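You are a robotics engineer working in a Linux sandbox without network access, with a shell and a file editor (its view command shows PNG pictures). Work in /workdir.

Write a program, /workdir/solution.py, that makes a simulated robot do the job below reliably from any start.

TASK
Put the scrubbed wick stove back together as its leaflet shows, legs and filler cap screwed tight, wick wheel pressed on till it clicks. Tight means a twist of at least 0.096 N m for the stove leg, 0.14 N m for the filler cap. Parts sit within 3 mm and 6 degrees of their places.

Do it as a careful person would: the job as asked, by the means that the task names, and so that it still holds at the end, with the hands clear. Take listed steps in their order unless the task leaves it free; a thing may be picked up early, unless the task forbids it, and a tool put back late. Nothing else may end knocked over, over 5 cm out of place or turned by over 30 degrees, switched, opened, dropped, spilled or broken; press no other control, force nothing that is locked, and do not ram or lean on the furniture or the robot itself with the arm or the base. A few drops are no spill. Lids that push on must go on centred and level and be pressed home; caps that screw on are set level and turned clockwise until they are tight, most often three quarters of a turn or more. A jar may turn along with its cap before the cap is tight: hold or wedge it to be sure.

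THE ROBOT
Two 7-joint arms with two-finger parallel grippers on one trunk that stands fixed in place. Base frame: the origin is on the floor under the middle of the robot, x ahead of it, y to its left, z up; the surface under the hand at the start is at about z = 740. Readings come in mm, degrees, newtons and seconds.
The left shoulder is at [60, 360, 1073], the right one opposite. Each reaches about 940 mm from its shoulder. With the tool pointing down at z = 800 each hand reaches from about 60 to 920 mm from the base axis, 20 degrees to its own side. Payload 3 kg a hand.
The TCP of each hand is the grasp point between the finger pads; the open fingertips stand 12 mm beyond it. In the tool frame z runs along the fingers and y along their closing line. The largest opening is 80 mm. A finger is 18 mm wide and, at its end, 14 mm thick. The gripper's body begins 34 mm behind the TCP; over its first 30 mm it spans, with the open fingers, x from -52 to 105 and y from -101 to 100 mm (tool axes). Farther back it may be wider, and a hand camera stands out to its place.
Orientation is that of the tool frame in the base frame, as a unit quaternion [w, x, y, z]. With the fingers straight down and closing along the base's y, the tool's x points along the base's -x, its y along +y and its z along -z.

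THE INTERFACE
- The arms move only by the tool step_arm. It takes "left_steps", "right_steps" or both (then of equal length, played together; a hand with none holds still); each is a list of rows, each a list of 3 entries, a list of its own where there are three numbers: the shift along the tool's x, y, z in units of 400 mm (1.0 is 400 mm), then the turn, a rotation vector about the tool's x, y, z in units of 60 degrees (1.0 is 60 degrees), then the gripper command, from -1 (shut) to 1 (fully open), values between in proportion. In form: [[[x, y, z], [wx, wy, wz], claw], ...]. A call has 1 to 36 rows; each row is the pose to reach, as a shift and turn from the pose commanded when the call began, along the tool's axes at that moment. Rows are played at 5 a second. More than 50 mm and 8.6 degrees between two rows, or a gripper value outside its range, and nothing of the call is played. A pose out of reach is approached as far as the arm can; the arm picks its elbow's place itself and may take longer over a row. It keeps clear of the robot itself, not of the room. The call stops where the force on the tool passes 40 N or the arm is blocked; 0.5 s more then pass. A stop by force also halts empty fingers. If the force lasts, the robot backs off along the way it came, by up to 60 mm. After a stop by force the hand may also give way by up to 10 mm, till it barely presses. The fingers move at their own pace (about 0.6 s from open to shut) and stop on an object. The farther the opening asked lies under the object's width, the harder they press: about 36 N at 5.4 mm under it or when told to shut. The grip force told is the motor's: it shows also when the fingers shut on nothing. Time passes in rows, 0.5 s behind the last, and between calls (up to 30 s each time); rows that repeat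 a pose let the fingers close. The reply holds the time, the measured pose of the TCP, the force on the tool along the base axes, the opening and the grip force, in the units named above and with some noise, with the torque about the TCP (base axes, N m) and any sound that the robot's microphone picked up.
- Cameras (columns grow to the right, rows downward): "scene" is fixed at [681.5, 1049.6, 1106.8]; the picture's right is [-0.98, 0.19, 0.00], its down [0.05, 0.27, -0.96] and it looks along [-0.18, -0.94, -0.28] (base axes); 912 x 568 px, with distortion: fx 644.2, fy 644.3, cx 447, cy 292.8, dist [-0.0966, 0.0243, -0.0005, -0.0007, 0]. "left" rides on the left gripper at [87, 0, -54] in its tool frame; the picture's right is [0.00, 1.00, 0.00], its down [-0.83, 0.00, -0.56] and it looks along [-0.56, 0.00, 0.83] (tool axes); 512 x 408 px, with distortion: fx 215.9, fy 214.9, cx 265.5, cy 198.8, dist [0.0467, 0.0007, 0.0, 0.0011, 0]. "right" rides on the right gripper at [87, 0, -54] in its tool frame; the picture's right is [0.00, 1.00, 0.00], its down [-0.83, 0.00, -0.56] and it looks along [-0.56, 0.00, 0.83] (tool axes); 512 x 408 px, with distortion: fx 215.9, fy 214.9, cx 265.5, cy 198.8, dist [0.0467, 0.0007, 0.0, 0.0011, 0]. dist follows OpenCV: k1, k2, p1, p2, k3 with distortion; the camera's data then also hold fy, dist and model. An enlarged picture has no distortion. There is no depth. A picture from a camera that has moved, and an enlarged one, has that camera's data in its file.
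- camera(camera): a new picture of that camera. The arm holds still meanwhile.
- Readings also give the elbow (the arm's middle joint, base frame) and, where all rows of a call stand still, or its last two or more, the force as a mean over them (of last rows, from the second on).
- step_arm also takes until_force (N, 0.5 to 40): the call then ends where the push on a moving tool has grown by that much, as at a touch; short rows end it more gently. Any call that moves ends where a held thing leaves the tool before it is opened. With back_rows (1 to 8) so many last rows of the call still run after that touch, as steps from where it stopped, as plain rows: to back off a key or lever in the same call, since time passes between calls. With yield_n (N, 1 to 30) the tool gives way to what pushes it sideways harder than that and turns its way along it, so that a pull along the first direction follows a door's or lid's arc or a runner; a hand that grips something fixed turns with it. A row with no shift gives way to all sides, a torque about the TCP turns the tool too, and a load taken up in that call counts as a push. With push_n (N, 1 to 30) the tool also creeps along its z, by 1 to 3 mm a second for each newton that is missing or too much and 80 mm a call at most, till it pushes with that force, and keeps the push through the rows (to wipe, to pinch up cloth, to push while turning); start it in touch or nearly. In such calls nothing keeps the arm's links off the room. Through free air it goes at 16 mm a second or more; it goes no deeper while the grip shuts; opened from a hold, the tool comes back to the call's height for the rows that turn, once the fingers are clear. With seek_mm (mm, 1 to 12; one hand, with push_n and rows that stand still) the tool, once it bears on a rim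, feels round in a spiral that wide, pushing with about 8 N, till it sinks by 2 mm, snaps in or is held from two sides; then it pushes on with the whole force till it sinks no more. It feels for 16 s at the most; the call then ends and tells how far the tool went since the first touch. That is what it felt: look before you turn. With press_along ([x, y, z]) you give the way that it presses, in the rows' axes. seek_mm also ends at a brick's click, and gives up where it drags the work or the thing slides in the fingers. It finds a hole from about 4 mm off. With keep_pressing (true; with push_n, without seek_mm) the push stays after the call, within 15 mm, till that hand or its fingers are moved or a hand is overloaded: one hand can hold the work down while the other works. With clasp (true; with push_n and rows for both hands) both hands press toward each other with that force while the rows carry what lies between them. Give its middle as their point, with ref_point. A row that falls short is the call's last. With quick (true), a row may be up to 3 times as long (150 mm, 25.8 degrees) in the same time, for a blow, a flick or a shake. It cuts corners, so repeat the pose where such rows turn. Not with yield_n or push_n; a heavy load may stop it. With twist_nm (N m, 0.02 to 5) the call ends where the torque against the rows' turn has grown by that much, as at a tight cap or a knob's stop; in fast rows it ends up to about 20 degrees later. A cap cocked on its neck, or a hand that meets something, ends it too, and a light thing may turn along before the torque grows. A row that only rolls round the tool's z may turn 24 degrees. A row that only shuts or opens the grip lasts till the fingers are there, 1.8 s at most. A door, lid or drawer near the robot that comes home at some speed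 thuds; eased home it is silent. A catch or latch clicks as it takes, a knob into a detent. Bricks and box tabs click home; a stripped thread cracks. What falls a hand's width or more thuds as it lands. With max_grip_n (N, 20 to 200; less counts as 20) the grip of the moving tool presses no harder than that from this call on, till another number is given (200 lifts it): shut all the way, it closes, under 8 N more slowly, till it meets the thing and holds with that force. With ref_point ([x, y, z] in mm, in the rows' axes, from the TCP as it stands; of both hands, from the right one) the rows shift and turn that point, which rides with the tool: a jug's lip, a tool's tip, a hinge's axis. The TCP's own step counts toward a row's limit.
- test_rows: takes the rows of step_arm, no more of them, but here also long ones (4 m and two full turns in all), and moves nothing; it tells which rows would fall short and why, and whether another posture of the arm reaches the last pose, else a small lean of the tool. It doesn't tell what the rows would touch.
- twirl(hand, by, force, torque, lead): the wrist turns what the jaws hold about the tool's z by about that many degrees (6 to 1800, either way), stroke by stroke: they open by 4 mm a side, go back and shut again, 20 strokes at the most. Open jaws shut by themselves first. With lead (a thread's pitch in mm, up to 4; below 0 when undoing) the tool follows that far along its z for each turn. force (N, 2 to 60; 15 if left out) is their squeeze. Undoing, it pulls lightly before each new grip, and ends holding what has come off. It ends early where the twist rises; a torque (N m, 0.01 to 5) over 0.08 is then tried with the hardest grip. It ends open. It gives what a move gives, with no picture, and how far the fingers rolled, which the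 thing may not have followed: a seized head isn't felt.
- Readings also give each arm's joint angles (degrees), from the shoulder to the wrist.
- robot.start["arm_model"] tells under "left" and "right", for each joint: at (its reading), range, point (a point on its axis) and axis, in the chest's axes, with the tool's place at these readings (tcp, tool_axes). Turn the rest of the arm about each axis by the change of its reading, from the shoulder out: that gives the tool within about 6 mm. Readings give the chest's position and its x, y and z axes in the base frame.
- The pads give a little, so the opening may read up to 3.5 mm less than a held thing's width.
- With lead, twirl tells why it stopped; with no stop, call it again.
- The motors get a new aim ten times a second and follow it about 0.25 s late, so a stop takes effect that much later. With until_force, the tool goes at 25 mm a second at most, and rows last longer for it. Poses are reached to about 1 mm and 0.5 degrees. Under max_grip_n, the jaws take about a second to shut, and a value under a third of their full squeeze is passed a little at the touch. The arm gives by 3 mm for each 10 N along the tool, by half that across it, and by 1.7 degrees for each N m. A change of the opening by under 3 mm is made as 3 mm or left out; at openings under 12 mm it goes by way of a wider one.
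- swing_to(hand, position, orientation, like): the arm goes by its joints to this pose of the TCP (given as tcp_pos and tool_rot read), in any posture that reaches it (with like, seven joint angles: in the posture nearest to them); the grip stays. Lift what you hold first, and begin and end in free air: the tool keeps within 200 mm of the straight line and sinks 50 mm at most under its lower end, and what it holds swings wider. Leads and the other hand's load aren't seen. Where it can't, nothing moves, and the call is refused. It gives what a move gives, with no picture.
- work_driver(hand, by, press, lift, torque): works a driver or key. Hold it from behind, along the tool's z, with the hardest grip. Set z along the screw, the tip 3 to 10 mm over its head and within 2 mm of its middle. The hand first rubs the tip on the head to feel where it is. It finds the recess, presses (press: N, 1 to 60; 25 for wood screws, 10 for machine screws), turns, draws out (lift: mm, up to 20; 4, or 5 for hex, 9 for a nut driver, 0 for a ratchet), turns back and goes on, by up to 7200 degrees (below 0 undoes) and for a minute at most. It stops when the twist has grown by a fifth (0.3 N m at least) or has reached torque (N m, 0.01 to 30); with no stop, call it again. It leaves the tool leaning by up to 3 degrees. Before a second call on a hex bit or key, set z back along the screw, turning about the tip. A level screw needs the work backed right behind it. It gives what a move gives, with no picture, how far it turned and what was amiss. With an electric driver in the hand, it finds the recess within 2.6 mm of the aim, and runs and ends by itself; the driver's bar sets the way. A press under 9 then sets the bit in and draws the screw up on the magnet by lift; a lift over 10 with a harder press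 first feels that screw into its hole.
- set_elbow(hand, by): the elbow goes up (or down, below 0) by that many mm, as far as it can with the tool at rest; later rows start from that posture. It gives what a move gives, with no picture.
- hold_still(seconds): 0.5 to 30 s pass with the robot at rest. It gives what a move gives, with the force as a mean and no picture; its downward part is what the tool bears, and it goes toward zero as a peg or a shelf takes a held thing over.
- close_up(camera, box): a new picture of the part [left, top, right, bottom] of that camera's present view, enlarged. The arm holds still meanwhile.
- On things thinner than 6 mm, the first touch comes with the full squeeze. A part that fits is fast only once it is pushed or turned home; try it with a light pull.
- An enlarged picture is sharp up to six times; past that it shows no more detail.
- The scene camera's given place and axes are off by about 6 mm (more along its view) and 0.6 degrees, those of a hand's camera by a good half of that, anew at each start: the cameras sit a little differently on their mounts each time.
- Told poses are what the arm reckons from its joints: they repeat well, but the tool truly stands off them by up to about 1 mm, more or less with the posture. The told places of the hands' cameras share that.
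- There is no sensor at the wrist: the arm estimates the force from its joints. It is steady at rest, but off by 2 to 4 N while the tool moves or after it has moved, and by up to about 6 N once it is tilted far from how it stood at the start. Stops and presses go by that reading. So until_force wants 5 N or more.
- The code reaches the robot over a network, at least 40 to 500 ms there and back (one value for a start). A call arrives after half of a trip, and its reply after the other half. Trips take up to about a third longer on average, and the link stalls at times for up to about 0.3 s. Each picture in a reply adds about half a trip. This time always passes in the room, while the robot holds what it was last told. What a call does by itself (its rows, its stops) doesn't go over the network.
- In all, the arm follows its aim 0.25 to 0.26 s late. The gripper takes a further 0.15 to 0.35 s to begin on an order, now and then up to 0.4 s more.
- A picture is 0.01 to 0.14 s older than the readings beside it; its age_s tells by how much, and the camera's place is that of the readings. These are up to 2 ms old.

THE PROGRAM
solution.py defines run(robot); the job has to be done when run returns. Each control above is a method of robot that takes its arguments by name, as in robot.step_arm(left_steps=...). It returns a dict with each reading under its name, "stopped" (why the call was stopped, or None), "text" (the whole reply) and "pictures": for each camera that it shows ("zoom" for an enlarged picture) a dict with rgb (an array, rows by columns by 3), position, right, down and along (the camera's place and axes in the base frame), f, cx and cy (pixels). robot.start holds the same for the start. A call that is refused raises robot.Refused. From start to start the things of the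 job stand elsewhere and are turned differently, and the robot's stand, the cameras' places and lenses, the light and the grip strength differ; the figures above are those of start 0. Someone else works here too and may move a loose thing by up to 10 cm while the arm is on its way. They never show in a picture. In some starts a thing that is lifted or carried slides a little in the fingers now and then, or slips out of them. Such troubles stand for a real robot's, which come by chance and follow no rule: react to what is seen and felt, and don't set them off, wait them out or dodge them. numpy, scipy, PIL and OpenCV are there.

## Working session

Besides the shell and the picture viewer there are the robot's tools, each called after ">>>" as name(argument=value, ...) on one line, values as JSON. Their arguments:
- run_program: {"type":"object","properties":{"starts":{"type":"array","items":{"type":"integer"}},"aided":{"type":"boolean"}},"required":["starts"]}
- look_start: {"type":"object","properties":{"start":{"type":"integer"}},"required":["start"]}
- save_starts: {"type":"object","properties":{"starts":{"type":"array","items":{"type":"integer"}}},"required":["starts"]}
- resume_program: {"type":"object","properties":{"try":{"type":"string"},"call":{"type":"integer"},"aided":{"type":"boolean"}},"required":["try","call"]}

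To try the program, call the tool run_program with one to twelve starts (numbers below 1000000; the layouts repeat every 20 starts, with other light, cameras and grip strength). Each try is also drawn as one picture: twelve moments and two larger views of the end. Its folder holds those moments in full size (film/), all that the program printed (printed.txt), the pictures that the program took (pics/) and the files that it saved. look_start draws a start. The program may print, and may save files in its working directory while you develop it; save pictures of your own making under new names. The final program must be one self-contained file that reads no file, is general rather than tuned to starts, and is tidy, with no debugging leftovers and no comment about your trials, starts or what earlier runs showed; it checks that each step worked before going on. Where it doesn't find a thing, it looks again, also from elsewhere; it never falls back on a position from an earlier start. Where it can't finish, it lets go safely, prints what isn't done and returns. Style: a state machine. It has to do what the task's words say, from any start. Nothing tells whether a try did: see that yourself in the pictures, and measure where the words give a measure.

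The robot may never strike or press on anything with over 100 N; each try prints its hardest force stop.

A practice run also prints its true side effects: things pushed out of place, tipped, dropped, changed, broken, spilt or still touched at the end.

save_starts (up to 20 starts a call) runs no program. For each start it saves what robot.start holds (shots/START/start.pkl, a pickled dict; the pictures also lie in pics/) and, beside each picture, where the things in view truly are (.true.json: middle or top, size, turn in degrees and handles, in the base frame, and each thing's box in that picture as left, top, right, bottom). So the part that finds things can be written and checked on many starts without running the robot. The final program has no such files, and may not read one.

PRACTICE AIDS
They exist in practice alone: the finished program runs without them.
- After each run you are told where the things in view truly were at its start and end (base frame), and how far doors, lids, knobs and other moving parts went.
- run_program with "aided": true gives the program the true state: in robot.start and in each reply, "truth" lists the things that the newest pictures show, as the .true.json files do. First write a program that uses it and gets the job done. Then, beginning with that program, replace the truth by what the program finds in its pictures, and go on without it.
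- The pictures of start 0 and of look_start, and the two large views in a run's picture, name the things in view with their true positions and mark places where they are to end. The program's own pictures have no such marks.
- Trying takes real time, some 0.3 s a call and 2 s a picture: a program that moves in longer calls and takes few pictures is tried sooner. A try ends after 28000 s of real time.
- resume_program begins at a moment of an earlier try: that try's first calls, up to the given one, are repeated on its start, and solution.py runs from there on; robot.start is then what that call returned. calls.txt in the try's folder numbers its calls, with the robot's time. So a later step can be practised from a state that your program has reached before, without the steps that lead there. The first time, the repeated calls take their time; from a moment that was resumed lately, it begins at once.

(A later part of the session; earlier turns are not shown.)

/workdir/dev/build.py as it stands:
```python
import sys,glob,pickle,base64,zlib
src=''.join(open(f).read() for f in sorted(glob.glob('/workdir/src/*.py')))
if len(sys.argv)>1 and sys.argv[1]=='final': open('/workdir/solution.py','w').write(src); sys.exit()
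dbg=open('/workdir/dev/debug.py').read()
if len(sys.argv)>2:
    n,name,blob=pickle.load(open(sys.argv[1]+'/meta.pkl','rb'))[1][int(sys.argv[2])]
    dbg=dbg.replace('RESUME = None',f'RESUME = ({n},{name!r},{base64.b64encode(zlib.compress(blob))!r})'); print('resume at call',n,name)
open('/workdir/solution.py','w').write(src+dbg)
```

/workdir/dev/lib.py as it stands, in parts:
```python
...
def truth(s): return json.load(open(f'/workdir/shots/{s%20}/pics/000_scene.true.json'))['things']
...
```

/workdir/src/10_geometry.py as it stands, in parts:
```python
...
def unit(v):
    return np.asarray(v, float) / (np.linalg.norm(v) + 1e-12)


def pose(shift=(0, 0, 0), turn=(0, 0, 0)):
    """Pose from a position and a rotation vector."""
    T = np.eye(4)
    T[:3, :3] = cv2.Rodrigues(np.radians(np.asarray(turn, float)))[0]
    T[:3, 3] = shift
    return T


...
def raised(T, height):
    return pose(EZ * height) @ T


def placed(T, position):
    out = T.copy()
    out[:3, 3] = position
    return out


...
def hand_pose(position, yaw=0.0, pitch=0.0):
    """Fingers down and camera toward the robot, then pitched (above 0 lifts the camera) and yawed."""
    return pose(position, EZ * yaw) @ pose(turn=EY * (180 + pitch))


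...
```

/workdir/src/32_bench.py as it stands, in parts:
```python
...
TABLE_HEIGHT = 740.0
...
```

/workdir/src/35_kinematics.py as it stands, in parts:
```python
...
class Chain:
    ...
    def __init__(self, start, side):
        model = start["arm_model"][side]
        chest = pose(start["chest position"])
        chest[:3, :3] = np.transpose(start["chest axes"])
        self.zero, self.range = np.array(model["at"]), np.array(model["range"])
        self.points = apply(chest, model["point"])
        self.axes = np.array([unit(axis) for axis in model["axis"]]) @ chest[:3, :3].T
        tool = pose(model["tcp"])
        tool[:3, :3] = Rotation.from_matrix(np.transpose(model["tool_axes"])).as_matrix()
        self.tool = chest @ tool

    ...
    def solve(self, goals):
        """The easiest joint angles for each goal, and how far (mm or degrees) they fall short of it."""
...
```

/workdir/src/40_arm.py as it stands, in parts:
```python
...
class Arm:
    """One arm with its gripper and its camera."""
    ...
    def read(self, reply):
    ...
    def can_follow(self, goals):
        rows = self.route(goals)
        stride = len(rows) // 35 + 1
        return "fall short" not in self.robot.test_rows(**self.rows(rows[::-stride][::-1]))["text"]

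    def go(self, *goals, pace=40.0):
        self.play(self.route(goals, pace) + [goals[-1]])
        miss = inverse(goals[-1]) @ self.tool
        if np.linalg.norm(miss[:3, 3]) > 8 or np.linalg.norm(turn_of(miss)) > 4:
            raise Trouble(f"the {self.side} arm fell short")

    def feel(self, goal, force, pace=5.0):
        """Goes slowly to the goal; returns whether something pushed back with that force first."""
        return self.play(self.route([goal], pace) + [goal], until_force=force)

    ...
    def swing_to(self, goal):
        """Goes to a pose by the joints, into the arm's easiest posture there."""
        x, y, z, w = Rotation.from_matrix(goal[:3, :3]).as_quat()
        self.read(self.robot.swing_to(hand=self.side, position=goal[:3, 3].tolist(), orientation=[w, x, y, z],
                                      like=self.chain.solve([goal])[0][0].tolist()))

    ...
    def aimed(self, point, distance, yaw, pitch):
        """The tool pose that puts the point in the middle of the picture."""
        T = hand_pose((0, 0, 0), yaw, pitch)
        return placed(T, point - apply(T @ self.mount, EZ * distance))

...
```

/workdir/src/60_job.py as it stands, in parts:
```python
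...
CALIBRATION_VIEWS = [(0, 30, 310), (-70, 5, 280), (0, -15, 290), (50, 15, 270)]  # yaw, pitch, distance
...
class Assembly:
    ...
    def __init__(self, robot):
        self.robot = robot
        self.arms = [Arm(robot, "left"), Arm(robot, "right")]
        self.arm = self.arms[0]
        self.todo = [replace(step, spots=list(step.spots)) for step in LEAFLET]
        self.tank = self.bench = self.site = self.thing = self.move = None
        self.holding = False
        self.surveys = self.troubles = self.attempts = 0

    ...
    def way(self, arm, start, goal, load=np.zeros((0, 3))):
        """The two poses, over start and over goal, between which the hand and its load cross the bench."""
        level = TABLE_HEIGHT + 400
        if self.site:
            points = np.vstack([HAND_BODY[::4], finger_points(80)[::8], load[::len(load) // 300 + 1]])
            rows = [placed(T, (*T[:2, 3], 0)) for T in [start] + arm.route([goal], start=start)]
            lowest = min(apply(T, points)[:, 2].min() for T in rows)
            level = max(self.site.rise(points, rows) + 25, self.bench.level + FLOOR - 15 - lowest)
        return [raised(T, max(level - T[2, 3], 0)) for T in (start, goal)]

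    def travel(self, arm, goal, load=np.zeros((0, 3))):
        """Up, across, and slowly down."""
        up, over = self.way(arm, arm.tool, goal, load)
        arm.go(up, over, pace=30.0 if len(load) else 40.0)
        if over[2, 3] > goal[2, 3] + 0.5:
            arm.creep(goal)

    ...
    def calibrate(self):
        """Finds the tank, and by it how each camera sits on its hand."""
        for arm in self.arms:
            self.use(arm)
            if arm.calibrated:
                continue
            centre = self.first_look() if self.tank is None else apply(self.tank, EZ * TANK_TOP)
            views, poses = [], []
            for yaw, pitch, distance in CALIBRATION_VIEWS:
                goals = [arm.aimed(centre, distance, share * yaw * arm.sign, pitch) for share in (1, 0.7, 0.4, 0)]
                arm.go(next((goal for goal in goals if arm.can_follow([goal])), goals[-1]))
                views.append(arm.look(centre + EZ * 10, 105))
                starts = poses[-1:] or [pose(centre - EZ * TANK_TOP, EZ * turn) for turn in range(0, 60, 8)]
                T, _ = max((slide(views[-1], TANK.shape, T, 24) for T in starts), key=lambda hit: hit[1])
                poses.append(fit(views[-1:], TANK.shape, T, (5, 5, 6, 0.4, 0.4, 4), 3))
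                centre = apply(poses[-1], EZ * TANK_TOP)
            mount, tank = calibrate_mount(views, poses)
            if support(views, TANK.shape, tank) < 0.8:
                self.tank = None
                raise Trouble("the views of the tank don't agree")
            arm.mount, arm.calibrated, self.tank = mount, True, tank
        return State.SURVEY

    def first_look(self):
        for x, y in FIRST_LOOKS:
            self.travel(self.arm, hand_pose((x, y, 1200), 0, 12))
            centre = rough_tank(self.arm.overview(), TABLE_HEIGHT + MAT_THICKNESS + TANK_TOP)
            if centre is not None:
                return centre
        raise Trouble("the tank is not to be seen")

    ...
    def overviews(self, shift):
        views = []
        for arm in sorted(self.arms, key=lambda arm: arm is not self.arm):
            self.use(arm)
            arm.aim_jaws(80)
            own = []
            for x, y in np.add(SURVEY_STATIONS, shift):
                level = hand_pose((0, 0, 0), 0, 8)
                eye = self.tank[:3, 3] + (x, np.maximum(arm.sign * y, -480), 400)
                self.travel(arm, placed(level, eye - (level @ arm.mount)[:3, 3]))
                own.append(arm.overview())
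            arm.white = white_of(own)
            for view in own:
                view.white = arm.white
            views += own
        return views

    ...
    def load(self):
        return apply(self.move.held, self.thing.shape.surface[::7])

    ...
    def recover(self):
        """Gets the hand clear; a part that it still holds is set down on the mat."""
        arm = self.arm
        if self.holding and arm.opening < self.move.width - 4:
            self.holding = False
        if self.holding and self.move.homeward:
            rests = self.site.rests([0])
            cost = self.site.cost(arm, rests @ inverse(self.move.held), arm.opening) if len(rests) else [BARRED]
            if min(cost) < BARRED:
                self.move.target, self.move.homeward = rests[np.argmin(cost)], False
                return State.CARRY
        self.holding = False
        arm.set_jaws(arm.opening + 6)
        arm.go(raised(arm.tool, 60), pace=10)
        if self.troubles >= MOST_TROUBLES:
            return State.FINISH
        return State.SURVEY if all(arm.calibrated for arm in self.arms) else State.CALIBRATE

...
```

```bash
cd /workdir; ls runs | tail -5; for d in runs/015*; do echo $d; head -40 $d/log.txt | cut -c1-330; done; cat dev/lib.py dev/tplan.py
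```

```text
014_start32
014_start35
014_start39
015_start0
015_start4
runs/015_start0
[0] #0 t0 CALIBRATE 
    tank [554.93  45.54 749.36] 0.018096858255092295
[1] #28 t39 SURVEY 
  !!!! the right arm fell short
[2] #47 t76 RECOVER 
  !!!! the right arm fell short
[3] #49 t78 RECOVER 
  !!!! the right arm fell short
[4] #51 t80 RECOVER 
  !!!! the right arm fell short
[5] #53 t83 RECOVER 
  !!!! the right arm fell short
[6] #55 t85 RECOVER 
  !!!! the right arm fell short
[7] #57 t88 RECOVER 
  !!!! the right arm fell short
[8] #59 t90 RECOVER 
  !!!! the right arm fell short
[9] #61 t92 RECOVER 
  !!!! the right arm fell short
[10] #63 t94 RECOVER 
  !!!! the right arm fell short
[11] #65 t97 RECOVER 
  !!!! the right arm fell short
[12] #67 t99 FINISH 
END 102.9 100
runs/015_start4
[0] #0 t0 CALIBRATE 
    #4 test_rows left hand would fall short: row 6 (row 6: the arm is stretched; short by 8.0 mm and 1.0 degrees; no clear posture reaches the last pose from here; it 
    #5 test_rows left hand would fall short: row 6 (row 6: the arm is stretched; short by 8.0 mm and 1.0 degrees; no clear posture reaches the last pose from here; it 
    #6 test_rows left hand would fall short: row 6 (row 6: the arm is stretched; short by 8.0 mm and 1.0 degrees; no clear posture reaches the last pose from here; it 
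    #7 test_rows left hand would fall short: row 6 (row 6: the arm is stretched; short by 8.0 mm and 1.0 degrees; no clear posture reaches the last pose from here; it 
  !!!! the left arm fell short
[1] #8 t10 RECOVER 
  !!!! the left arm fell short
[2] #10 t13 RECOVER 
  !!!! the left arm fell short
[3] #12 t16 RECOVER 
  !!!! the left arm fell short
[4] #14 t18 RECOVER 
  !!!! the left arm fell short
[5] #16 t21 RECOVER 
  !!!! the left arm fell short
[6] #18 t24 RECOVER 
  !!!! the left arm fell short
[7] #20 t26 RECOVER 
  !!!! the left arm fell short
[8] #22 t28 RECOVER 
  !!!! the left arm fell short
[9] #24 t31 RECOVER 
  !!!! the left arm fell short
[10] #26 t33 RECOVER 
  !!!! the left arm fell short
[11] #28 t36 FINISH 
  !!!! the left arm fell short
END 36.6 29
import glob,pickle,json,sys,time
from PIL import Image
for f in sorted(glob.glob('/workdir/src/*.py')): exec(compile(open(f).read(),f,'exec'))
np.set_printoptions(precision=2,suppress=True,linewidth=170)
def mkview(d): return View(d,d['tool'],d['mount'],d['opening'],d.get('white',np.ones(3,np.float32)))
def load(s):
    D=pickle.load(open(f'/workdir/dev/sv/{s}.pkl','rb'))
    D={k:[mkview(d) for d in x] if isinstance(x,list) else x for k,x in D.items()}
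    for side in('left','right'):
        w=white_of(D['survey'+side])
        for v in D['survey'+side]+D['cal'+side]: v.white=w
    return D
def truth(s): return json.load(open(f'/workdir/shots/{s%20}/pics/000_scene.true.json'))['things']
def grid(ims,cols,out='/tmp/m.png',sc=1):
    ims=[cv2.resize(np.ascontiguousarray(i),None,fx=sc,fy=sc,interpolation=cv2.INTER_AREA if sc<1 else cv2.INTER_CUBIC) for i in ims]
    h=max(i.shape[0] for i in ims); w=max(i.shape[1] for i in ims)
    W=np.zeros((h*((len(ims)+cols-1)//cols),w*min(cols,len(ims)),3),np.uint8)
    for k,i in enumerate(ims):
        if i.ndim==2: i=np.dstack([i]*3)
        W[(k//cols)*h:(k//cols)*h+i.shape[0],(k%cols)*w:(k%cols)*w+i.shape[1]]=i
    Image.fromarray(W).save(out)
def overlay(v,items,im=None):
    im=v.rgb.copy() if im is None else im
    for shape,T in items:
        for u in v.outline(shape,T)[1]: cv2.circle(im,(int(u[0]*8),int(u[1]*8)),5,(255,0,255),-1,cv2.LINE_AA,3)
    return im
exec(open('/workdir/dev/lib.py').read())
import os
class FakeRobot:
    Refused=KeyError
    def __init__(s,n): s.start=pickle.load(open(f'/workdir/shots/{n%20}/start.pkl','rb'))
for s in eval(sys.argv[1]):
    D=load(s); views=D['surveyleft']+D['surveyright']; tank=D['tankright']
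    b=Bench(tank,views); fn=f'/tmp/all{s}.pkl'; print('==',s,tank[:2,3].round(),(b.mat-tank[:2,3]).round().tolist())
    if not os.path.exists(fn):
        for kind,n in STOCK.items(): b.things+=search(views,kind,b,b.things,b.spots(np.clip(kind.shape.radius/6,2.5,4.5)),n)[:n]
        pickle.dump([(t.kind.name,t.pose,t.likeness) for t in b.things[1:]],open(fn,'wb'))
    else: b.things+=[Thing([k for k in STOCK if k.name==n][0],T,l) for n,T,l in pickle.load(open(fn,'rb'))]
    A=Assembly(FakeRobot(s)); A.bench=b; A.tank=tank
    for a in A.arms: a.can_follow=lambda g:True
    A.use=lambda arm:setattr(A,'arm',arm)
    while A.todo:
        A.choose(); t0=time.time(); A.site=Site(b,A.thing); th=A.thing
        try: st=A.plan()
        except Trouble as e: print('  !!',e,th.middle.round(),round(th.tilt)); st=None
        if st is State.CHOOSE: print('  postponed',th.kind.name,A.move and round(A.move.cost,1)); continue
        if st:
            m=A.move
            if m.cost>9 or not A.move.homeward or len(sys.argv)>2 or th.tilt>4:
                print(f'  {th.kind.name:14s} l{th.likeness:.2f} {th.middle.round()} tilt {th.tilt:3.0f} {m.arm.side[0]} cost {m.cost:4.1f} yaw {yaw_of(m.grasp):4.0f}>{yaw_of(m.release):4.0f} lean {lean_of(m.grasp):2.0f}>{lean_of(m.release):2.0f} crowd {A.site.crowding([m.grasp],m.width+10)[0]} {A.site.crowding([m.release],m.width)[0]} {"" if A.move.homeward else "REST"} {time.time()-t0:.1f}s')
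            if not A.move.homeward and th.tries<4: th.pose=m.target; continue
            th.pose=raised(m.target,-A.step.proud); i,_=A.nearest_place(th.pose)
        else: i=0; th.pose=A.places()[0]
        th.seated=True; del A.step.spots[i]
        if not A.step.spots: del A.todo[0]
```

```bash
cd /workdir; python - <<'E'
import pickle,numpy as np
s=pickle.load(open('shots/0/start.pkl','rb'))
np.set_printoptions(precision=2,suppress=True)
for k,v in s['arm_model']['left'].items(): print(k,np.array(v))
print(s['chest position'])
for n in range(20):
    s=pickle.load(open(f'shots/{n}/start.pkl','rb')); print(n,s['left_tcp_pos'],s['right_tcp_pos'],s['chest position'])
E
```

```text
at [ -1.17 -11.6    1.21 136.62   0.3   54.99  -0.15]
range [[-164.  164.]
 [ -99.   99.]
 [-164.  164.]
 [   6.  174.]
 [-164.  164.]
 [ -33.  179.]
 [-209.  119.]]
point [[ 60.  360.    0. ]
 [ 60.  360.    0. ]
 [ -3.5 358.7 309.5]
 [ 77.3 358.6 326.1]
 [439.1 359.2 173.3]
 [439.1 359.2 173.3]
 [527.1 359.4  66.3]]
axis [[ 0.    0.   -1.  ]
 [-0.02  1.    0.  ]
 [ 0.2   0.   -0.98]
 [ 0.    1.    0.  ]
 [-0.82 -0.    0.57]
 [-0.    1.    0.  ]
 [ 0.    0.    1.  ]]
slides [False False False False False False False]
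tcp [527.1 359.4 -33.7]
tool_axes [[-1. -0.  0.]
 [-0.  1.  0.]
 [-0.  0. -1.]]
[-0.0, 0.0, 1073.0]
0 [526.9, 359.6, 1039.3] [614.4, -117.8, 1055.4] [-0.0, 0.0, 1073.0]
1 [540.9, 248.7, 1040.3] [498.6, -233.3, 1090.1] [0.0, -0.0, 1073.1]
2 [503.4, 295.0, 1095.5] [620.4, -193.9, 1090.2] [-0.0, 0.1, 1073.0]
3 [560.0, 215.9, 1042.9] [525.1, -194.1, 1016.1] [-0.0, -0.2, 1073.0]
4 [541.3, 319.8, 1115.8] [644.3, -260.8, 1034.7] [0.0, 0.0, 1072.9]
5 [427.8, 362.9, 1065.4] [651.0, -104.7, 1059.1] [0.0, 0.1, 1072.9]
6 [486.8, 350.7, 1074.7] [480.9, -65.7, 1019.3] [0.1, -0.0, 1072.9]
7 [602.3, 258.0, 1104.4] [652.2, -145.8, 1081.5] [0.1, -0.2, 1073.2]
8 [535.1, 331.5, 1073.8] [562.9, -178.6, 1094.9] [-0.0, 0.1, 1073.2]
9 [420.5, 304.3, 1110.7] [687.4, -126.2, 1074.3] [-0.1, 0.1, 1072.9]
10 [449.7, 328.0, 1054.4] [406.9, -52.6, 1084.8] [0.0, -0.0, 1073.0]
11 [481.6, 359.9, 1077.7] [542.1, -105.3, 1101.5] [0.2, 0.2, 1072.9]
12 [444.3, 302.3, 1108.1] [479.2, -75.3, 1010.1] [-0.2, -0.1, 1073.1]
13 [456.8, 316.5, 1115.8] [610.4, -201.2, 1040.2] [-0.0, 0.0, 1073.3]
14 [411.0, 335.1, 1086.9] [408.0, -46.5, 1049.3] [0.1, 0.1, 1073.1]
15 [495.5, 299.8, 1011.3] [615.8, -196.4, 1039.2] [-0.0, 0.1, 1073.0]
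16 [553.7, 295.9, 1075.8] [519.2, -142.5, 1056.5] [-0.0, 0.0, 1073.0]
17 [507.3, 387.2, 1102.5] [564.2, -94.4, 1092.8] [-0.2, 0.1, 1073.0]
18 [557.4, 325.5, 1056.1] [626.8, -191.8, 1107.0] [0.1, 0.0, 1072.9]
19 [516.1, 254.3, 1015.9] [528.3, -98.4, 1116.0] [-0.1, 0.0, 1073.1]
```

```bash
cd /workdir; ls runs/015_start0 runs/015_start0/pics | head -50; sed -n 38,52p runs/015_start0/calls.txt | cut -c1-400; sed -n 1,12p runs/015_start4/calls.txt | cut -c1-300
```

```text
runs/015_start0:
calls.txt
film
film.png
log.txt
meta.pkl
pics
printed.txt
solution.py

runs/015_start0/pics:
000_left.json
000_left.png
000_right.json
000_right.png
000_scene.json
000_scene.png
004_zoom.json
004_zoom.png
007_zoom.json
007_zoom.png
011_zoom.json
011_zoom.png
014_zoom.json
014_zoom.png
018_zoom.json
018_zoom.png
023_zoom.json
023_zoom.png
026_zoom.json
026_zoom.png
030_zoom.json
030_zoom.png
033_zoom.json
033_zoom.png
037_zoom.json
037_zoom.png
041_zoom.json
041_zoom.png
045_zoom.json
045_zoom.png
049_zoom.json
049_zoom.png
053_zoom.json
053_zoom.png
057_zoom.json
057_zoom.png
38 59.3 s step_arm
39 62.4 s step_arm
40 62.5 s close_up
41 64.8 s step_arm
42 67.9 s step_arm
43 68.1 s close_up
44 70.4 s step_arm
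45 73.5 s step_arm
46 73.6 s close_up
47 75.9 s step_arm
48 77.3 s step_arm
49 78.2 s step_arm
50 79.7 s step_arm
51 80.5 s step_arm
52 82.0 s step_arm
1 3.0 s step_arm
2 5.7 s step_arm
3 6.0 s close_up
4 6.3 s test_rows
5 6.5 s test_rows
6 6.7 s test_rows
7 6.9 s test_rows
8 9.7 s step_arm
9 12.0 s step_arm
10 13.3 s step_arm
11 14.8 s step_arm
12 15.9 s step_arm
```

```bash
cd /workdir; cat > /tmp/a.py <<'E'
exec(open('/workdir/dev/lib.py').read())
class FakeRobot:
    Refused=KeyError
    def __init__(s,n): s.start=pickle.load(open(f'/workdir/shots/{n%20}/start.pkl','rb'))
for s in range(20):
    t=[x for x in truth(s) if 'leg' in x['name']][0]
    c=np.array(t['middle'] if 'middle' in t else t['top'])+(60,-305,0); c[2]=802
    out=[]
    for side in ('left','right'):
        a=Arm(FakeRobot(s),side)
        G=[a.aimed(c,d,y*a.sign,p) for y,p,d in CALIBRATION_VIEWS]
        j,sh=a.chain.solve(G); out.append((j[:,3].round().astype(int).tolist(),sh.round().astype(int).tolist()))
    print(s,c.round(),out)
E
python /tmp/a.py; python -c "
import json;print(json.load(open('/workdir/shots/0/pics/000_scene.true.json'))['things'][:2])"
```

```text
[{'name': 'brass wick holder', 'centre': [534.0, 316.0, 770.0], 'size': [12.0, 12.0, 40.0], 'yaw': -107.0, 'tilt': 0, 'foot_top_z': [750.0, 790.0], 'box': [445, 367, 455, 397]}, {'name': 'brass wick holder', 'centre': [570.0, 298.0, 770.0], 'size': [12.0, 12.0, 40.0], 'yaw': 176.0, 'tilt': 0, 'foot_top_z': [750.0, 790.0], 'box': [415, 363, 425, 395]}]Traceback (most recent call last):
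  File "/tmp/a.py", line 7, in <module>
    c=np.array(t['middle'] if 'middle' in t else t['top'])+(60,-305,0); c[2]=802
                                                 ~^^^^^^^
KeyError: 'top'
```

```bash
cd /workdir; sed -i "s/t\['middle'\] if 'middle' in t else t\['top'\]/t['centre']/" /tmp/a.py; python /tmp/a.py
```

```text
0 [555.  45. 802.] [([80, 122, 145, 115], [0, 0, 0, 0]), ([63, 111, 132, 104], [0, 0, 0, 0])]
1 [ 455. -105.  802.] [([81, 118, 132, 112], [0, 0, 0, 0]), ([112, 145, 165, 139], [0, 0, 0, 0])]
2 [505. -55. 802.] [([78, 118, 136, 112], [0, 0, 0, 0]), ([95, 132, 153, 125], [0, 0, 0, 0])]
3 [455. -55. 802.] [([91, 126, 141, 120], [0, 0, 0, 0]), ([107, 140, 158, 134], [0, 0, 0, 0])]
4 [605. -55. 802.] [([20, 99, 124, 91], [11, 0, 0, 0]), ([64, 114, 139, 106], [0, 0, 0, 0])]
5 [605.  45. 802.] [([62, 113, 138, 104], [0, 0, 0, 0]), ([32, 101, 126, 92], [4, 0, 0, 0])]
6 [505.  -5. 802.] [([87, 125, 144, 118], [0, 0, 0, 0]), ([89, 126, 146, 120], [0, 0, 0, 0])]
7 [505. -55. 802.] [([78, 118, 136, 112], [0, 0, 0, 0]), ([95, 132, 153, 125], [0, 0, 0, 0])]
8 [505. -55. 802.] [([78, 118, 136, 112], [0, 0, 0, 0]), ([95, 132, 153, 125], [0, 0, 0, 0])]
9 [505.  -5. 802.] [([87, 125, 144, 118], [0, 0, 0, 0]), ([88, 126, 146, 120], [0, 0, 0, 0])]
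10 [555.  45. 802.] [([80, 122, 145, 115], [0, 0, 0, 0]), ([63, 111, 132, 104], [0, 0, 0, 0])]
11 [455.  -5. 802.] [([99, 133, 149, 127], [0, 0, 0, 0]), ([100, 134, 151, 128], [0, 0, 0, 0])]
12 [505.  -5. 802.] [([87, 125, 144, 118], [0, 0, 0, 0]), ([88, 126, 146, 120], [0, 0, 0, 0])]
13 [455.  -5. 802.] [([99, 133, 149, 127], [0, 0, 0, 0]), ([100, 134, 151, 128], [0, 0, 0, 0])]
14 [555.  45. 802.] [([80, 122, 145, 115], [0, 0, 0, 0]), ([63, 111, 132, 104], [0, 0, 0, 0])]
15 [455. -55. 802.] [([91, 126, 141, 120], [0, 0, 0, 0]), ([107, 140, 158, 134], [0, 0, 0, 0])]
16 [555. -55. 802.] [([60, 109, 131, 102], [0, 0, 0, 0]), ([82, 123, 146, 116], [0, 0, 0, 0])]
17 [605.  -5. 802.] [([47, 106, 131, 98], [0, 0, 0, 0]), ([51, 108, 133, 100], [0, 0, 0, 0])]
18 [505.  -5. 802.] [([87, 125, 144, 118], [0, 0, 0, 0]), ([89, 126, 146, 120], [0, 0, 0, 0])]
19 [455. -55. 802.] [([91, 126, 141, 120], [0, 0, 0, 0]), ([107, 140, 158, 134], [0, 0, 0, 0])]
```

```bash
cd /workdir; python - <<'E'
import re
def sub(f,a,b):
    s=open(f).read(); assert s.count(a)==1,(f,a,s.count(a)); open(f,'w').write(s.replace(a,b))
sub('src/35_kinematics.py','''np.array(model["range"])
''','''np.array(model["range"])
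        self.range[3, 0] = 36       # the arm is all but stretched there
''')
sub('src/40_arm.py','''    def go(self, *goals''','''    def drawn_in(self, goal):
        """The goal, shifted level toward the shoulder as far as it takes to reach it."""
        inward = unit((self.chain.points[0] - goal[:3, 3]) * (1, 1, 0))
        goals = [pose(inward * shift) @ goal for shift in range(0, 300, 20)]
        return goals[np.argmax(self.chain.solve(goals)[1] < 1)]

    def go(self, *goals''')
sub('src/60_job.py','''        level = TABLE_HEIGHT + 400
''','''        level = TABLE_HEIGHT + 320
''')
sub('src/60_job.py','''                goals = [arm.aimed(centre, distance, share * yaw * arm.sign, pitch) for share in (1, 0.7, 0.4, 0)]
                arm.go(next((goal for goal in goals if arm.can_follow([goal])), goals[-1]))
''','''                goals = [arm.aimed(centre, distance, k * yaw * arm.sign, k * pitch) for k in (1, 0.8, 0.6, 0.4, 0)]
                arm.go(next((goal for goal, short in zip(goals, arm.chain.solve(goals)[1])
                             if short < 1 and arm.can_follow([goal])), goals[-1]))
''')
sub('src/60_job.py','''self.travel(self.arm, hand_pose((x, y, 1200), 0, 12))''','''self.travel(self.arm, self.arm.drawn_in(hand_pose((x, y, 1200), 0, 12)))''')
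sub('src/60_job.py','''self.travel(arm, placed(level, eye - (level @ arm.mount)[:3, 3]))''','''self.travel(arm, arm.drawn_in(placed(level, eye - (level @ arm.mount)[:3, 3])))''')
sub('src/60_job.py','''        arm.go(raised(arm.tool, 60), pace=10)
        if self.troubles''','''        if arm.tool[2, 3] < TABLE_HEIGHT + 300:
            arm.feel(raised(arm.tool, 60), 25)
        arm.swing_to(arm.drawn_in(raised(arm.tool, 0)))
        if self.troubles''')
sub('src/60_job.py','''self.move = None
        self.holding''','''self.move = None
        self.views = []
        self.holding''')
E
sed -i 's/        arm.swing_to(arm.drawn_in(raised(arm.tool, 0)))\n//' src/60_job.py; python - <<'E'
f='/workdir/src/60_job.py'; s=open(f).read(); s=s.replace("        arm.swing_to(arm.drawn_in(raised(arm.tool, 0)))\n",""); open(f,'w').write(s)
E
cd /workdir; python dev/build.py
```

```text
(no output)
```

>>> run_program(starts=[0,4])

```text
start 0: the program ran to its end; ended at 1754 s after 788 calls; force stops 0; side effects: none; picture: runs/016_start0/film.png
truly, at the start (base frame, mm): brass wick holder middle [534.0, 316.0, 770.0], turned -107.0 degrees; brass wick holder middle [570.0, 298.0, 770.0], turned 176.0 degrees; brass wick holder middle [510.0, 492.0, 760.0], turned -1.0 degrees; brass wick holder middle [458.0, 196.0, 770.0], turned 116.0 degrees; brass wick holder middle [426.0, 372.0, 760.0], turned 0.0 degrees; brass wick holder middle [519.0, 230.0, 770.0], turned -107.0 degrees; wick trough middle [525.0, -155.0, 762.0], turned -90.0 degrees; narrow flame sleeve middle [643.0, 227.0, 785.0], turned -118.0 degrees; wide flame sleeve middle [760.0, 154.0, 786.0], turned -113.0 degrees; chimney jacket middle [756.0, 5.0, 798.0], turned 93.0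 degrees; flame spreader middle [495.0, -280.0, 762.0], turned -90.0 degrees; stove top plate middle [725.0, 421.0, 757.0], turned 89.0 degrees; pot stand middle [736.0, -364.0, 766.0], turned -4.0 degrees; fuel strainer middle [571.0, -273.0, 761.0], turned -128.0 degrees; stove leg middle [495.0, 350.0, 823.0], turned -90.0 degrees; stove leg middle [495.0, 400.0, 823.0], turned -90.0 degrees
truly, at the end (base frame, mm): brass wick holder middle [554.0, 82.0, 822.0], turned -126.0 degrees; brass wick holder middle [554.0, 8.0, 822.0], turned 176.0 degrees; brass wick holder middle [499.0, 30.0, 822.0], turned 179.0 degrees; brass wick holder middle [586.0, 27.0, 822.0], turned 120.0 degrees; brass wick holder middle [608.0, 288.0, 756.0], turned -155.0 degrees; brass wick holder middle [587.0, 63.0, 822.0], turned -111.0 degrees; wick trough middle [525.0, -155.0, 762.0], turned -90.0 degrees; narrow flame sleeve middle [643.0, 227.0, 785.0], turned -118.0 degrees; wide flame sleeve middle [760.0, 154.0, 786.0], turned -113.0 degrees; chimney jacket middle [756.0, 5.0, 798.0], turned 93.0 degrees; flame spreader middle [495.0, -280.0, 762.0], turned -90.0 degrees; stove top plate middle [725.0, 421.0, 757.0], turned 89.0 degrees; pot stand middle [736.0, -364.0, 766.0], turned -4.0 degrees; stove leg middle [495.0, 350.0, 823.0], turned -90.0 degrees; stove leg middle [495.0, 400.0, 823.0], turned -90.0 degrees; stove leg middle [495.0, 450.0, 823.0], turned -90.0 degrees
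fuel strainer: 1.4 mm, 1 degrees off
wick wheel: 2.1 mm, 1 degrees off
pick: the filler cap has moved
filler cap: 1.0 mm, 2 degrees off
wick holder: 1.8 mm, 0 degrees off
wick holder: 1.6 mm, 0 degrees off
wick holder: 1.8 mm, 0 degrees off
wick holder: 3.8 mm, 0 degrees off
verify: the wick holder does not show in its place
seat: the left hand met something
seat: the left hand met something
seat: the left hand met something
locate: the wick holder is not where it was
verify: the wick holder does not show in its place
seat: the left hand met something
seat: the left hand met something
seat: the left hand met something
verify: the wick holder does not show in its place
not done: 3 x wick holder
not done: 1 x wick trough
not done: 3 x leg
not done: 1 x narrow sleeve
not done: 1 x wide sleeve
not done: 1 x jacket
not done: 1 x flame spreader
not done: 1 x top plate
not done: 1 x pot stand

start 4: the program ran to its end; ended at 1556 s after 665 calls; force stops 0; side effects: none; picture: runs/016_start4/film.png
truly, at the start (base frame, mm): brass wick holder middle [530.0, 188.0, 770.0], turned 39.0 degrees; brass wick holder middle [582.0, 188.0, 770.0], turned 168.0 degrees; brass wick holder middle [493.0, 210.0, 770.0], turned -90.0 degrees; brass wick holder middle [475.0, 95.0, 760.0], turned -142.0 degrees; brass wick holder middle [607.0, 114.0, 770.0], turned -136.0 degrees; brass wick holder middle [510.0, 240.0, 770.0], turned -138.0 degrees; wick trough middle [575.0, -255.0, 762.0], turned -90.0 degrees; narrow flame sleeve middle [768.0, -94.0, 785.0], turned 177.0 degrees; wide flame sleeve middle [793.0, 75.0, 786.0], turned 134.0 degrees; chimney jacket middle [775.0, -200.0, 798.0], turned -90.0 degrees; flame spreader middle [612.0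, -378.0, 762.0], turned 156.0 degrees; stove top plate middle [754.0, 301.0, 757.0], turned -77.0 degrees; pot stand middle [799.0, -405.0, 766.0], turned -71.0 degrees; fuel strainer middle [480.0, -335.0, 751.0], turned -75.0 degrees; stove leg middle [545.0, 250.0, 823.0], turned -90.0 degrees; stove leg middle [545.0, 300.0, 823.0], turned -90.0 degrees
truly, at the end (base frame, mm): brass wick holder middle [572.0, -73.0, 822.0], turned 43.0 degrees; brass wick holder middle [636.0, -36.0, 822.0], turned 175.0 degrees; brass wick holder middle [629.0, -53.0, 822.0], turned -102.0 degrees; brass wick holder middle [572.0, -37.0, 822.0], turned -144.0 degrees; brass wick holder middle [604.0, -18.0, 822.0], turned -135.0 degrees; brass wick holder middle [510.0, 240.0, 770.0], turned -138.0 degrees; wick trough middle [575.0, -255.0, 762.0], turned -90.0 degrees; narrow flame sleeve middle [768.0, -94.0, 785.0], turned 177.0 degrees; wide flame sleeve middle [793.0, 75.0, 786.0], turned 134.0 degrees; chimney jacket middle [775.0, -200.0, 798.0], turned -90.0 degrees; flame spreader middle [612.0, -378.0, 762.0], turned 156.0 degrees; stove top plate middle [754.0, 301.0, 757.0], turned -77.0 degrees; pot stand middle [799.0, -405.0, 766.0], turned -71.0 degrees; stove leg middle [545.0, 250.0, 823.0], turned -90.0 degrees; stove leg middle [545.0, 300.0, 823.0], turned -90.0 degrees; stove leg middle [545.0, 350.0, 823.0], turned -90.0 degrees
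fuel strainer: 0.6 mm, 0 degrees off
wick wheel: 1.5 mm, 0 degrees off
filler cap: 0.9 mm, 1 degrees off
wick holder: 2.7 mm, 0 degrees off
wick holder: 0.8 mm, 1 degrees off
wick holder: 1.8 mm, 1 degrees off
wick holder: 2.0 mm, 3 degrees off
wick holder: 3.5 mm, 3 degrees off
pick: the jaws shut to 17.8 mm on the wick holder
wick holder: 9.4 mm, 2 degrees off
pick: the left hand met something
pick: the left hand met something
pick: the left hand met something
locate: the wick holder is not where it was
locate: the wick holder is not where it was
not done: 3 x wick holder
not done: 1 x wick trough
not done: 3 x leg
not done: 1 x narrow sleeve
not done: 1 x wide sleeve
not done: 1 x jacket
not done: 1 x flame spreader
not done: 1 x top plate
not done: 1 x pot stand
```

```bash
cd /workdir; grep -v "^\[.*CHOOSE\|^\[.*RELEASE" runs/016_start0/log.txt | cut -c1-260 | head -190
```

```text
[0] #0 t0 CALIBRATE 
    tank [555.01  45.5  750.32] 0.012504558922104725
[1] #28 t39 SURVEY 
    p plate [725, 421, 756] 0 l0.88; jacket [756, 6, 799] 0 l0.74; t stand [737, -363, 764] 0 l0.86;  trough [525, -154, 761] 0 l0.85;  sleeve [760, 154, 788] 0 l0.71;  sleeve [643, 227, 784] 0 l0.62; preader [495, -279, 762] 0 l0.98; ler cap [584, -366, 760] 
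[3] #58 t112 LOCATE fuel strainer
    at [ 571.15 -272.48  760.65] by [-0.1  -0.27  0.5 ] tilt 0.0 like 0.98 8s
[4] #62 t120 PLAN fuel strainer
    right cost 2.7 yaw 30>30 lean 0>0 home True -> PICK
[5] #63 t120 PICK fuel strainer
    #71 step_arm {'until_force': 18} p[571.5, -272.9, 799.0] F[0.4, -0.9, 0.0] w21.1 
    last look [ 0.05 -0.5   0.  ] width 21.1 joints [ 12.  24.  -2. 133.   3.  23. -23.]
[6] #71 t141 CARRY fuel strainer
    #74 in hand: shift [ 0.01 -0.37 -0.07] turn [-0.   -0.21 -0.  ] support 0.77
    stove True [ 0.2  -0.52] yaw -0.06 support 0.98
[7] #74 t150 SEAT fuel strainer
    #77 in hand: shift [ 0.18 -0.08 -0.05] turn [ 0.01  0.17 -0.  ] support 0.75
    stove True [-0.32 -0.27] yaw -0.04 support 0.98
    #79 step_arm {'until_force': 7} p[472.2, 45.4, 830.3] F[0.3, 1.2, -0.5] w20.5 
    left -0.2 side [0.19 0.05] F [ 0.3  1.2 -0.5]
[9] #82 t161 VERIFY fuel strainer
    stove True [0.2  0.52] yaw -0.16 support 1.00
    sits [-83.44   0.23  53.74] tilt 0.8 support 0.94
[11] #87 t175 LOCATE wick wheel
    at [423.04 249.53 751.39] by [ 0.49 -0.44 -0.03] tilt 86.9 like 0.71 8s
[12] #91 t184 PLAN wick wheel
    #92 test_rows right hand would fall short: row 12, 13, 14, 15, 16, 17, 18, 19, 20, 21, 22 (row 12: the arm would meet the other arm; short by 53.0 mm and 14.0 degre
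    #93 test_rows right hand would fall short: row 12, 13, 14, 15, 16, 17, 18, 19, 20, 21, 22, 23 (row 12: the arm would meet the other arm; short by 52.0 mm and 14.0 d
    #94 test_rows right hand would fall short: row 12, 13, 14, 15, 16, 17, 18, 19, 20, 21, 22, 23 (row 12: the arm would meet the other arm; short by 27.0 mm and 7.0 de
    #95 test_rows right hand would fall short: row 8, 9, 10, 11, 12, 13, 14, 15, 16, 17, 18, 19, 20, 21 (row 8: the arm would meet the other arm; short by 5.0 mm and 0.
    #96 test_rows right hand would fall short: row 8, 9, 10, 11, 12, 13, 14, 15, 16, 17, 18, 19, 20, 21, 22 (row 8: the arm would meet the other arm; short by 5.0 mm an
    left cost 24.4 yaw 177>-140 lean 43>45 home True -> PICK
[13] #98 t184 PICK wick wheel
    #106 step_arm {'until_force': 18} p[416.9, 248.5, 787.1] F[-1.4, 2.1, -0.1] w24.4 
    last look [ 0.12 -0.77 -0.  ] width 24.4 joints [   1.   14.   19.  158. -137.   38.  -29.]
[14] #106 t205 CARRY wick wheel
    #109 in hand: shift [ 0.07 -0.61  0.15] turn [ 0.95  0.4  -0.  ] support 0.95
    stove True [-0.01 -0.04] yaw -0.17 support 1.00
[15] #109 t216 SEAT wick wheel
    #112 in hand: shift [-0.12 -0.08  0.11] turn [ 0.15  0.17 -0.  ] support 0.94
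    stove False [0. 0.] yaw -0.17 support 0.00
    #114 step_arm {'until_force': 7} p[604.8, -19.3, 833.5] F[-2.0, -0.5, 0.8] w24.4 stopped in row 4 (left hand): the force on the tool changed by as much as was asked; the commanded pose now lies on the row's line, as far along as the tool got
    #115 step_arm {'push_n': 8, 'seek_mm': 4, 'press_along': [0.71, -0.0, 0.7]} p[604.7, -21.0, 823.4] F[-0.9, -0.4, 0.3] w24.1 the left tool went since the first touch: [-0.3, -1.5, -10.0] | stopped in row 3 (left hand): it sank and bears again, or is held fr
    left -1.7 side [-0.13 -1.85] F [-0.9 -0.4  0.3]
[16] #115 t226 FASTEN wick wheel
    #116 step_arm {'until_force': 30} p[605.2, -20.8, 822.0] F[-4.0, 0.1, 4.0] w24.1 heard: snap | stopped in row 15 (left hand): the force on the tool changed by as much as was asked; the commanded pose now lies on the row's line, as far along as the tool got
    left -3.0 side [ 0.19 -1.64] F [-4.   0.1  4. ]
[18] #119 t234 VERIFY wick wheel
    stove True [ 0.72 -0.27] yaw -0.10 support 0.83
    sits [ 41.32 -72.39  54.09] tilt 1.3 support 0.91
[20] #125 t250 LOCATE filler cap
    at [ 582.77 -366.5   761.57] by [-0.92 -0.31  1.48] tilt 0.0 like 0.82 8s
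[21] #129 t259 PLAN filler cap
    right cost 4.6 yaw 39>40 lean 0>0 home True -> PICK
[22] #130 t259 PICK filler cap
  !!!! the filler cap has moved
[23] #133 t271 RECOVER filler cap
    #135 step_arm {'until_force': 25} p[582.2, -367.1, 862.2] F[1.2, 0.8, -1.3] w46.9 
[24] #135 t276 SURVEY 
    stove True [-0.96  0.72] yaw 0.00 support 0.93
    p plate [725, 421, 755] 0 l0.74; jacket [755, 6, 800] 0 l0.77; t stand [737, -363, 764] 0 l0.88;  trough [525, -154, 760] 0 l0.85;  sleeve [760, 154, 787] 0 l0.72;  sleeve [643, 227, 784] 0 l0.65; preader [495, -279, 761] 0 l0.97; ler cap [515, -361, 761] 
[26] #165 t350 LOCATE filler cap
    at [ 514.58 -361.4   761.42] by [-0.45 -0.07  0.35] tilt 0.0 like 0.79 8s
[27] #169 t359 PLAN filler cap
    right cost 5.0 yaw 41>40 lean 0>0 home True -> PICK
[28] #170 t359 PICK filler cap
    #178 step_arm {'until_force': 18} p[514.4, -362.6, 793.6] F[1.5, 0.7, -0.4] w30.4 
    last look [ 0.09 -0.67 -0.  ] width 30.4 joints [ -6.  19.   4. 145.  -5.  16. -38.]
[29] #178 t379 CARRY filler cap
    #181 in hand: shift [-0.09 -0.38  0.05] turn [-0.05  0.56 -0.  ] support 0.94
    stove True [ 0.32 -0.67] yaw -0.13 support 0.95
[30] #181 t388 SEAT filler cap
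    #184 in hand: shift [-0.12 -0.14  0.06] turn [ 0.06 -0.06  0.  ] support 0.92
    stove True [-0.01 -0.06] yaw -0.16 support 1.00
    #186 step_arm {'until_force': 7} p[471.9, 45.2, 830.7] F[0.7, 1.4, 0.6] w30.4 stopped in row 10 (right hand): the force on the tool changed by as much as was asked; the commanded pose now lies on the row's line, as far along as the tool got
    left -0.1 side [ 0.09 -0.33] F [0.7 1.4 0.6]
[31] #186 t394 FASTEN filler cap
    #187 twirl {'hand': 'right', 'by': 1440, 'force': 15, 'torque': 0.2, 'lead': 2} p[471.8, 44.0, 826.8] F[3.4, 0.9, 0.7] w47.9 fingers rolled: 699.0 | strokes: 7 | stopped: the twist at the wrist rose to the torque asked for
    left -4.0 side [ 0.28 -1.05] F [3.4 0.9 0.7]
[33] #188 t459 VERIFY filler cap
    stove True [-0.63  0.33] yaw 0.10 support 0.98
    sits [-83.6   -0.71  57.36] tilt 1.7 support 0.88
[35] #193 t469 LOCATE wick holder
    at [457.99 196.41 768.64] by [ 0.46 -0.15 -1.26] tilt 0.0 like 0.73 8s
[36] #197 t478 PLAN wick holder
    #198 test_rows right hand would fall short: row 7, 8, 9, 10, 11, 12, 13, 14, 15, 16 (row 7: the arm would meet the other arm; short by 33.0 mm and 0.0 degrees; anoth
    #199 test_rows right hand would fall short: row 8, 9, 10, 11, 12, 13, 14, 15 (row 8: the arm would meet the other arm; short by 45.0 mm and 6.0 degrees; another post
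    #200 test_rows right hand would fall short: row 8, 9, 10, 11, 12, 13, 14, 15 (row 8: the arm would meet the other arm; short by 45.0 mm and 7.0 degrees; another post
    #201 test_rows right hand would fall short: row 8, 9, 10, 11, 12, 13, 14, 15 (row 8: the arm would meet the other arm; short by 45.0 mm and 8.0 degrees; another post
    left cost 3.2 yaw -11>-10 lean 0>0 home True -> PICK
[37] #202 t478 PICK wick holder
    #210 step_arm {'until_force': 18} p[458.2, 197.2, 805.1] F[-0.4, -0.6, -0.8] w10.9 
    last look [0.23 0.88 0.  ] width 10.9 joints [ 65.  19. -36. 148.  34.  20. -13.]
[38] #210 t502 CARRY wick holder
    #213 in hand: shift [-0.04  1.12 -0.3 ] turn [-0.93  1.12 -0.  ] support 0.89
    stove True [-0.15  0.1 ] yaw 0.64 support 0.95
[39] #213 t510 SEAT wick holder
    #216 in hand: shift [ 0.12  0.03 -0.03] turn [ 0.21  0.35 -0.  ] support 0.88
    stove True [-0.3  -0.28] yaw 0.96 support 0.88
    #218 step_arm {'until_force': 7} p[586.2, 26.9, 839.0] F[0.0, 0.8, -1.0] w10.9 
    left 0.5 side [0.55 0.39] F [ 0.   0.8 -1. ]
[41] #221 t521 VERIFY wick holder
    stove True [0.16 0.28] yaw 0.73 support 0.86
    sits [ 32.5  -18.5   50.25] tilt 0.4 support 0.79
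[43] #225 t529 LOCATE wick holder
    at [519.6  230.52 767.16] by [ 0.89  0.32 -2.63] tilt 0.0 like 0.70 8s
[44] #229 t538 PLAN wick holder
    left cost 3.3 yaw -38>-39 lean 0>0 home True -> PICK
[45] #230 t538 PICK wick holder
    #238 step_arm {'until_force': 18} p[519.6, 230.4, 804.4] F[-0.4, -0.1, -0.9] w10.9 
    last look [ 0.9  -0.37  0.  ] width 10.9 joints [ 38.  21. -19. 140.  19.  21. -36.]
[46] #238 t557 CARRY wick holder
    #241 in hand: shift [-0.24  0.84 -0.28] turn [-1.33  0.67 -0.  ] support 0.74
    stove True [0.42 1.16] yaw 0.07 support 0.90
[47] #241 t565 SEAT wick holder
    #244 in hand: shift [ 0.29  0.25 -0.09] turn [-0.2   0.66 -0.  ] support 0.82
    stove True [0.09 0.18] yaw -0.04 support 0.85
    #246 step_arm {'until_force': 7} p[586.5, 64.5, 839.0] F[2.4, -2.1, 2.3] w10.9 
    left 0.5 side [ 0.7  -1.28] F [ 2.4 -2.1  2.3]
[49] #249 t577 VERIFY wick holder
    stove True [-0.53 -0.72] yaw -0.18 support 0.79
    sits [32.13 18.16 50.47] tilt 0.4 support 0.77
[51] #253 t584 LOCATE wick holder
    at [570.08 298.58 769.67] by [ 0.37  0.62 -0.2 ] tilt 0.0 like 0.81 7s
[52] #257 t592 PLAN wick holder
    left cost 3.1 yaw -9>-10 lean 0>0 home True -> PICK
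[53] #258 t592 PICK wick holder
    #266 step_arm {'until_force': 18} p[569.4, 299.2, 806.7] F[-0.5, 1.2, -1.6] w10.9 
    last look [-0.66  0.59 -0.  ] width 10.9 joints [ 25.  24. -16. 134.  14.  24. -13.]
[54] #266 t612 CARRY wick holder
    #269 in hand: shift [ 0.16  0.7  -0.04] turn [-0.7   0.28 -0.  ] support 0.87
    stove True [-0.43  0.02] yaw 0.10 support 0.91
[55] #269 t620 SEAT wick holder
    #272 in hand: shift [ 0.17  0.23 -0.05] turn [-0.3   0.18 -0.  ] support 0.87
    stove True [0.03 0.11] yaw 0.15 support 0.95
    #274 step_arm {'until_force': 7} p[553.2, 8.6, 838.6] F[0.4, 0.8, -0.1] w10.9 
    left 0.1 side [-0.16 -0.07] F [ 0.4  0.8 -0.1]
[57] #277 t632 VERIFY wick holder
    stove True [ 0.48 -0.36] yaw 0.16 support 0.81
    sits [  0.49 -37.12  50.25] tilt 0.4 support 0.79
[59] #281 t639 LOCATE wick holder
    at [534.09 316.49 769.52] by [ 0.26 -0.09 -0.4 ] tilt 0.0 like 0.80 7s
[60] #285 t647 PLAN wick holder
    left cost 4.0 yaw -0>-10 lean 15>15 home True -> PICK
[61] #286 t647 PICK wick holder
    #294 step_arm {'until_force': 18} p[532.7, 317.5, 808.6] F[0.6, 0.2, -1.3] w10.6 
    last look [-0.76  0.87 -0.  ] width 10.6 joints [ 12.  22.  -7. 131.   6.  42.   0.]
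[62] #294 t667 CARRY wick holder
    #297 in hand: shift [-0.19  0.6   0.01] turn [ 0.67 -0.04  0.  ] support 0.85
    stove True [-0.34  0.51] yaw -0.06 support 0.96
[63] #297 t675 SEAT wick holder
    #300 in hand: shift [0.09 0.   0.14] turn [0.74 0.24 0.  ] support 0.94
    stove True [ 0.7  -0.28] yaw -0.73 support 0.68
    #302 step_arm {'until_force': 7} p[553.6, 81.8, 841.4] F[-0.4, -0.6, 0.0] w10.6 
    left -0.2 side [-0.93  0.26] F [-0.4 -0.6  0. ]
[65] #305 t687 VERIFY wick holder
    stove True [-1.24 -0.06] yaw -0.51 support 0.27
    sits [ 1.36 36.69 50.94] tilt 0.3 support 0.76
[66] #309 t694 PLAN wick holder
    left cost 2.8 yaw -51>-51 lean 0>0 home True -> PICK
[67] #310 t694 PICK wick holder
    #318 step_arm {'until_force': 18} p[556.1, 82.8, 861.8] F[-0.5, 0.6, -0.6] w10.6 
    last look [ 1.02 -0.55  0.  ] width 10.6 joints [ 23.  22.   6. 123.  -4.  36. -20.]
[68] #318 t712 CARRY wick holder
    #321 in hand: shift [-2.37  1.68 -0.11] turn [-1.91 -2.86 -0.  ] support 0.71
    stove False [0. 0.] yaw -0.51 support 0.29
[69] #321 t718 SEAT wick holder
    #324 in hand: shift [-0.51  0.23  0.14] turn [-0.15 -1.01  0.  ] support 0.70
    stove False [0. 0.] yaw -0.51 support 0.23
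    #326 step_arm {'until_force': 7} p[552.1, 81.0, 858.3] F[-0.6, 0.9, -0.8] w10.6 
    #327 step_arm {'push_n': 8, 'seek_mm': 4, 'press_along': [-0.07, 0.04, 1.0]} p[556.2, 81.1, 834.5] F[0.6, 0.4, -0.2] w10.6 the left tool went since the first touch: [3.6, 0.6, -21.7] | stopped in row 3 (left hand): it sank and bears again, or is held from 
    left -16.6 side [ 3.33 -0.82] F [ 0.6  0.4 -0.2]
[71] #330 t743 VERIFY wick holder
    stove False [0. 0.] yaw -0.51 support 0.29
  !!!! the wick holder does not show in its place
[72] #334 t750 RECOVER wick holder
    #336 step_arm {'until_force': 25} p[553.2, 81.0, 1012.0] F[-0.6, 1.3, -0.1] w29.7 
[73] #336 t756 SURVEY 
    stove False [0. 0.] yaw -0.51 support 0.31
    stove False [0. 0.] yaw -0.51 support 0.31
    stove False [0. 0.] yaw -0.51 support 0.31
    stove False [0. 0.] yaw -0.51 support 0.31
    p plate [725, 421, 756] 0 l0.89; jacket [756, 5, 800] 0 l0.78; t stand [736, -363, 765] 0 l0.87;  trough [525, -154, 761] 0 l0.85;  sleeve [761, 155, 786] 0 l0.70;  sleeve [643, 227, 785] 0 l0.64; preader [495, -279, 761] 0 l0.96; leg [495, 351, 823] 0 l0.
[75] #394 t868 LOCATE wick holder
    at [425.76 373.02 759.54] by [0.43 0.62 0.5 ] tilt 0.0 like 0.88 29s
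[76] #399 t907 PLAN wick holder
    left cost 4.9 yaw 10>9 lean 0>0 home True -> PICK
[77] #400 t907 PICK wick holder
    #408 step_arm {'until_force': 18} p[425.6, 373.2, 793.6] F[0.4, 0.2, -0.3] w10.9 
    last look [-0.74  0.18 -0.  ] width 10.9 joints [  2.  11.  -3. 161.   5.   9.   4.]
[78] #408 t929 CARRY wick holder
```

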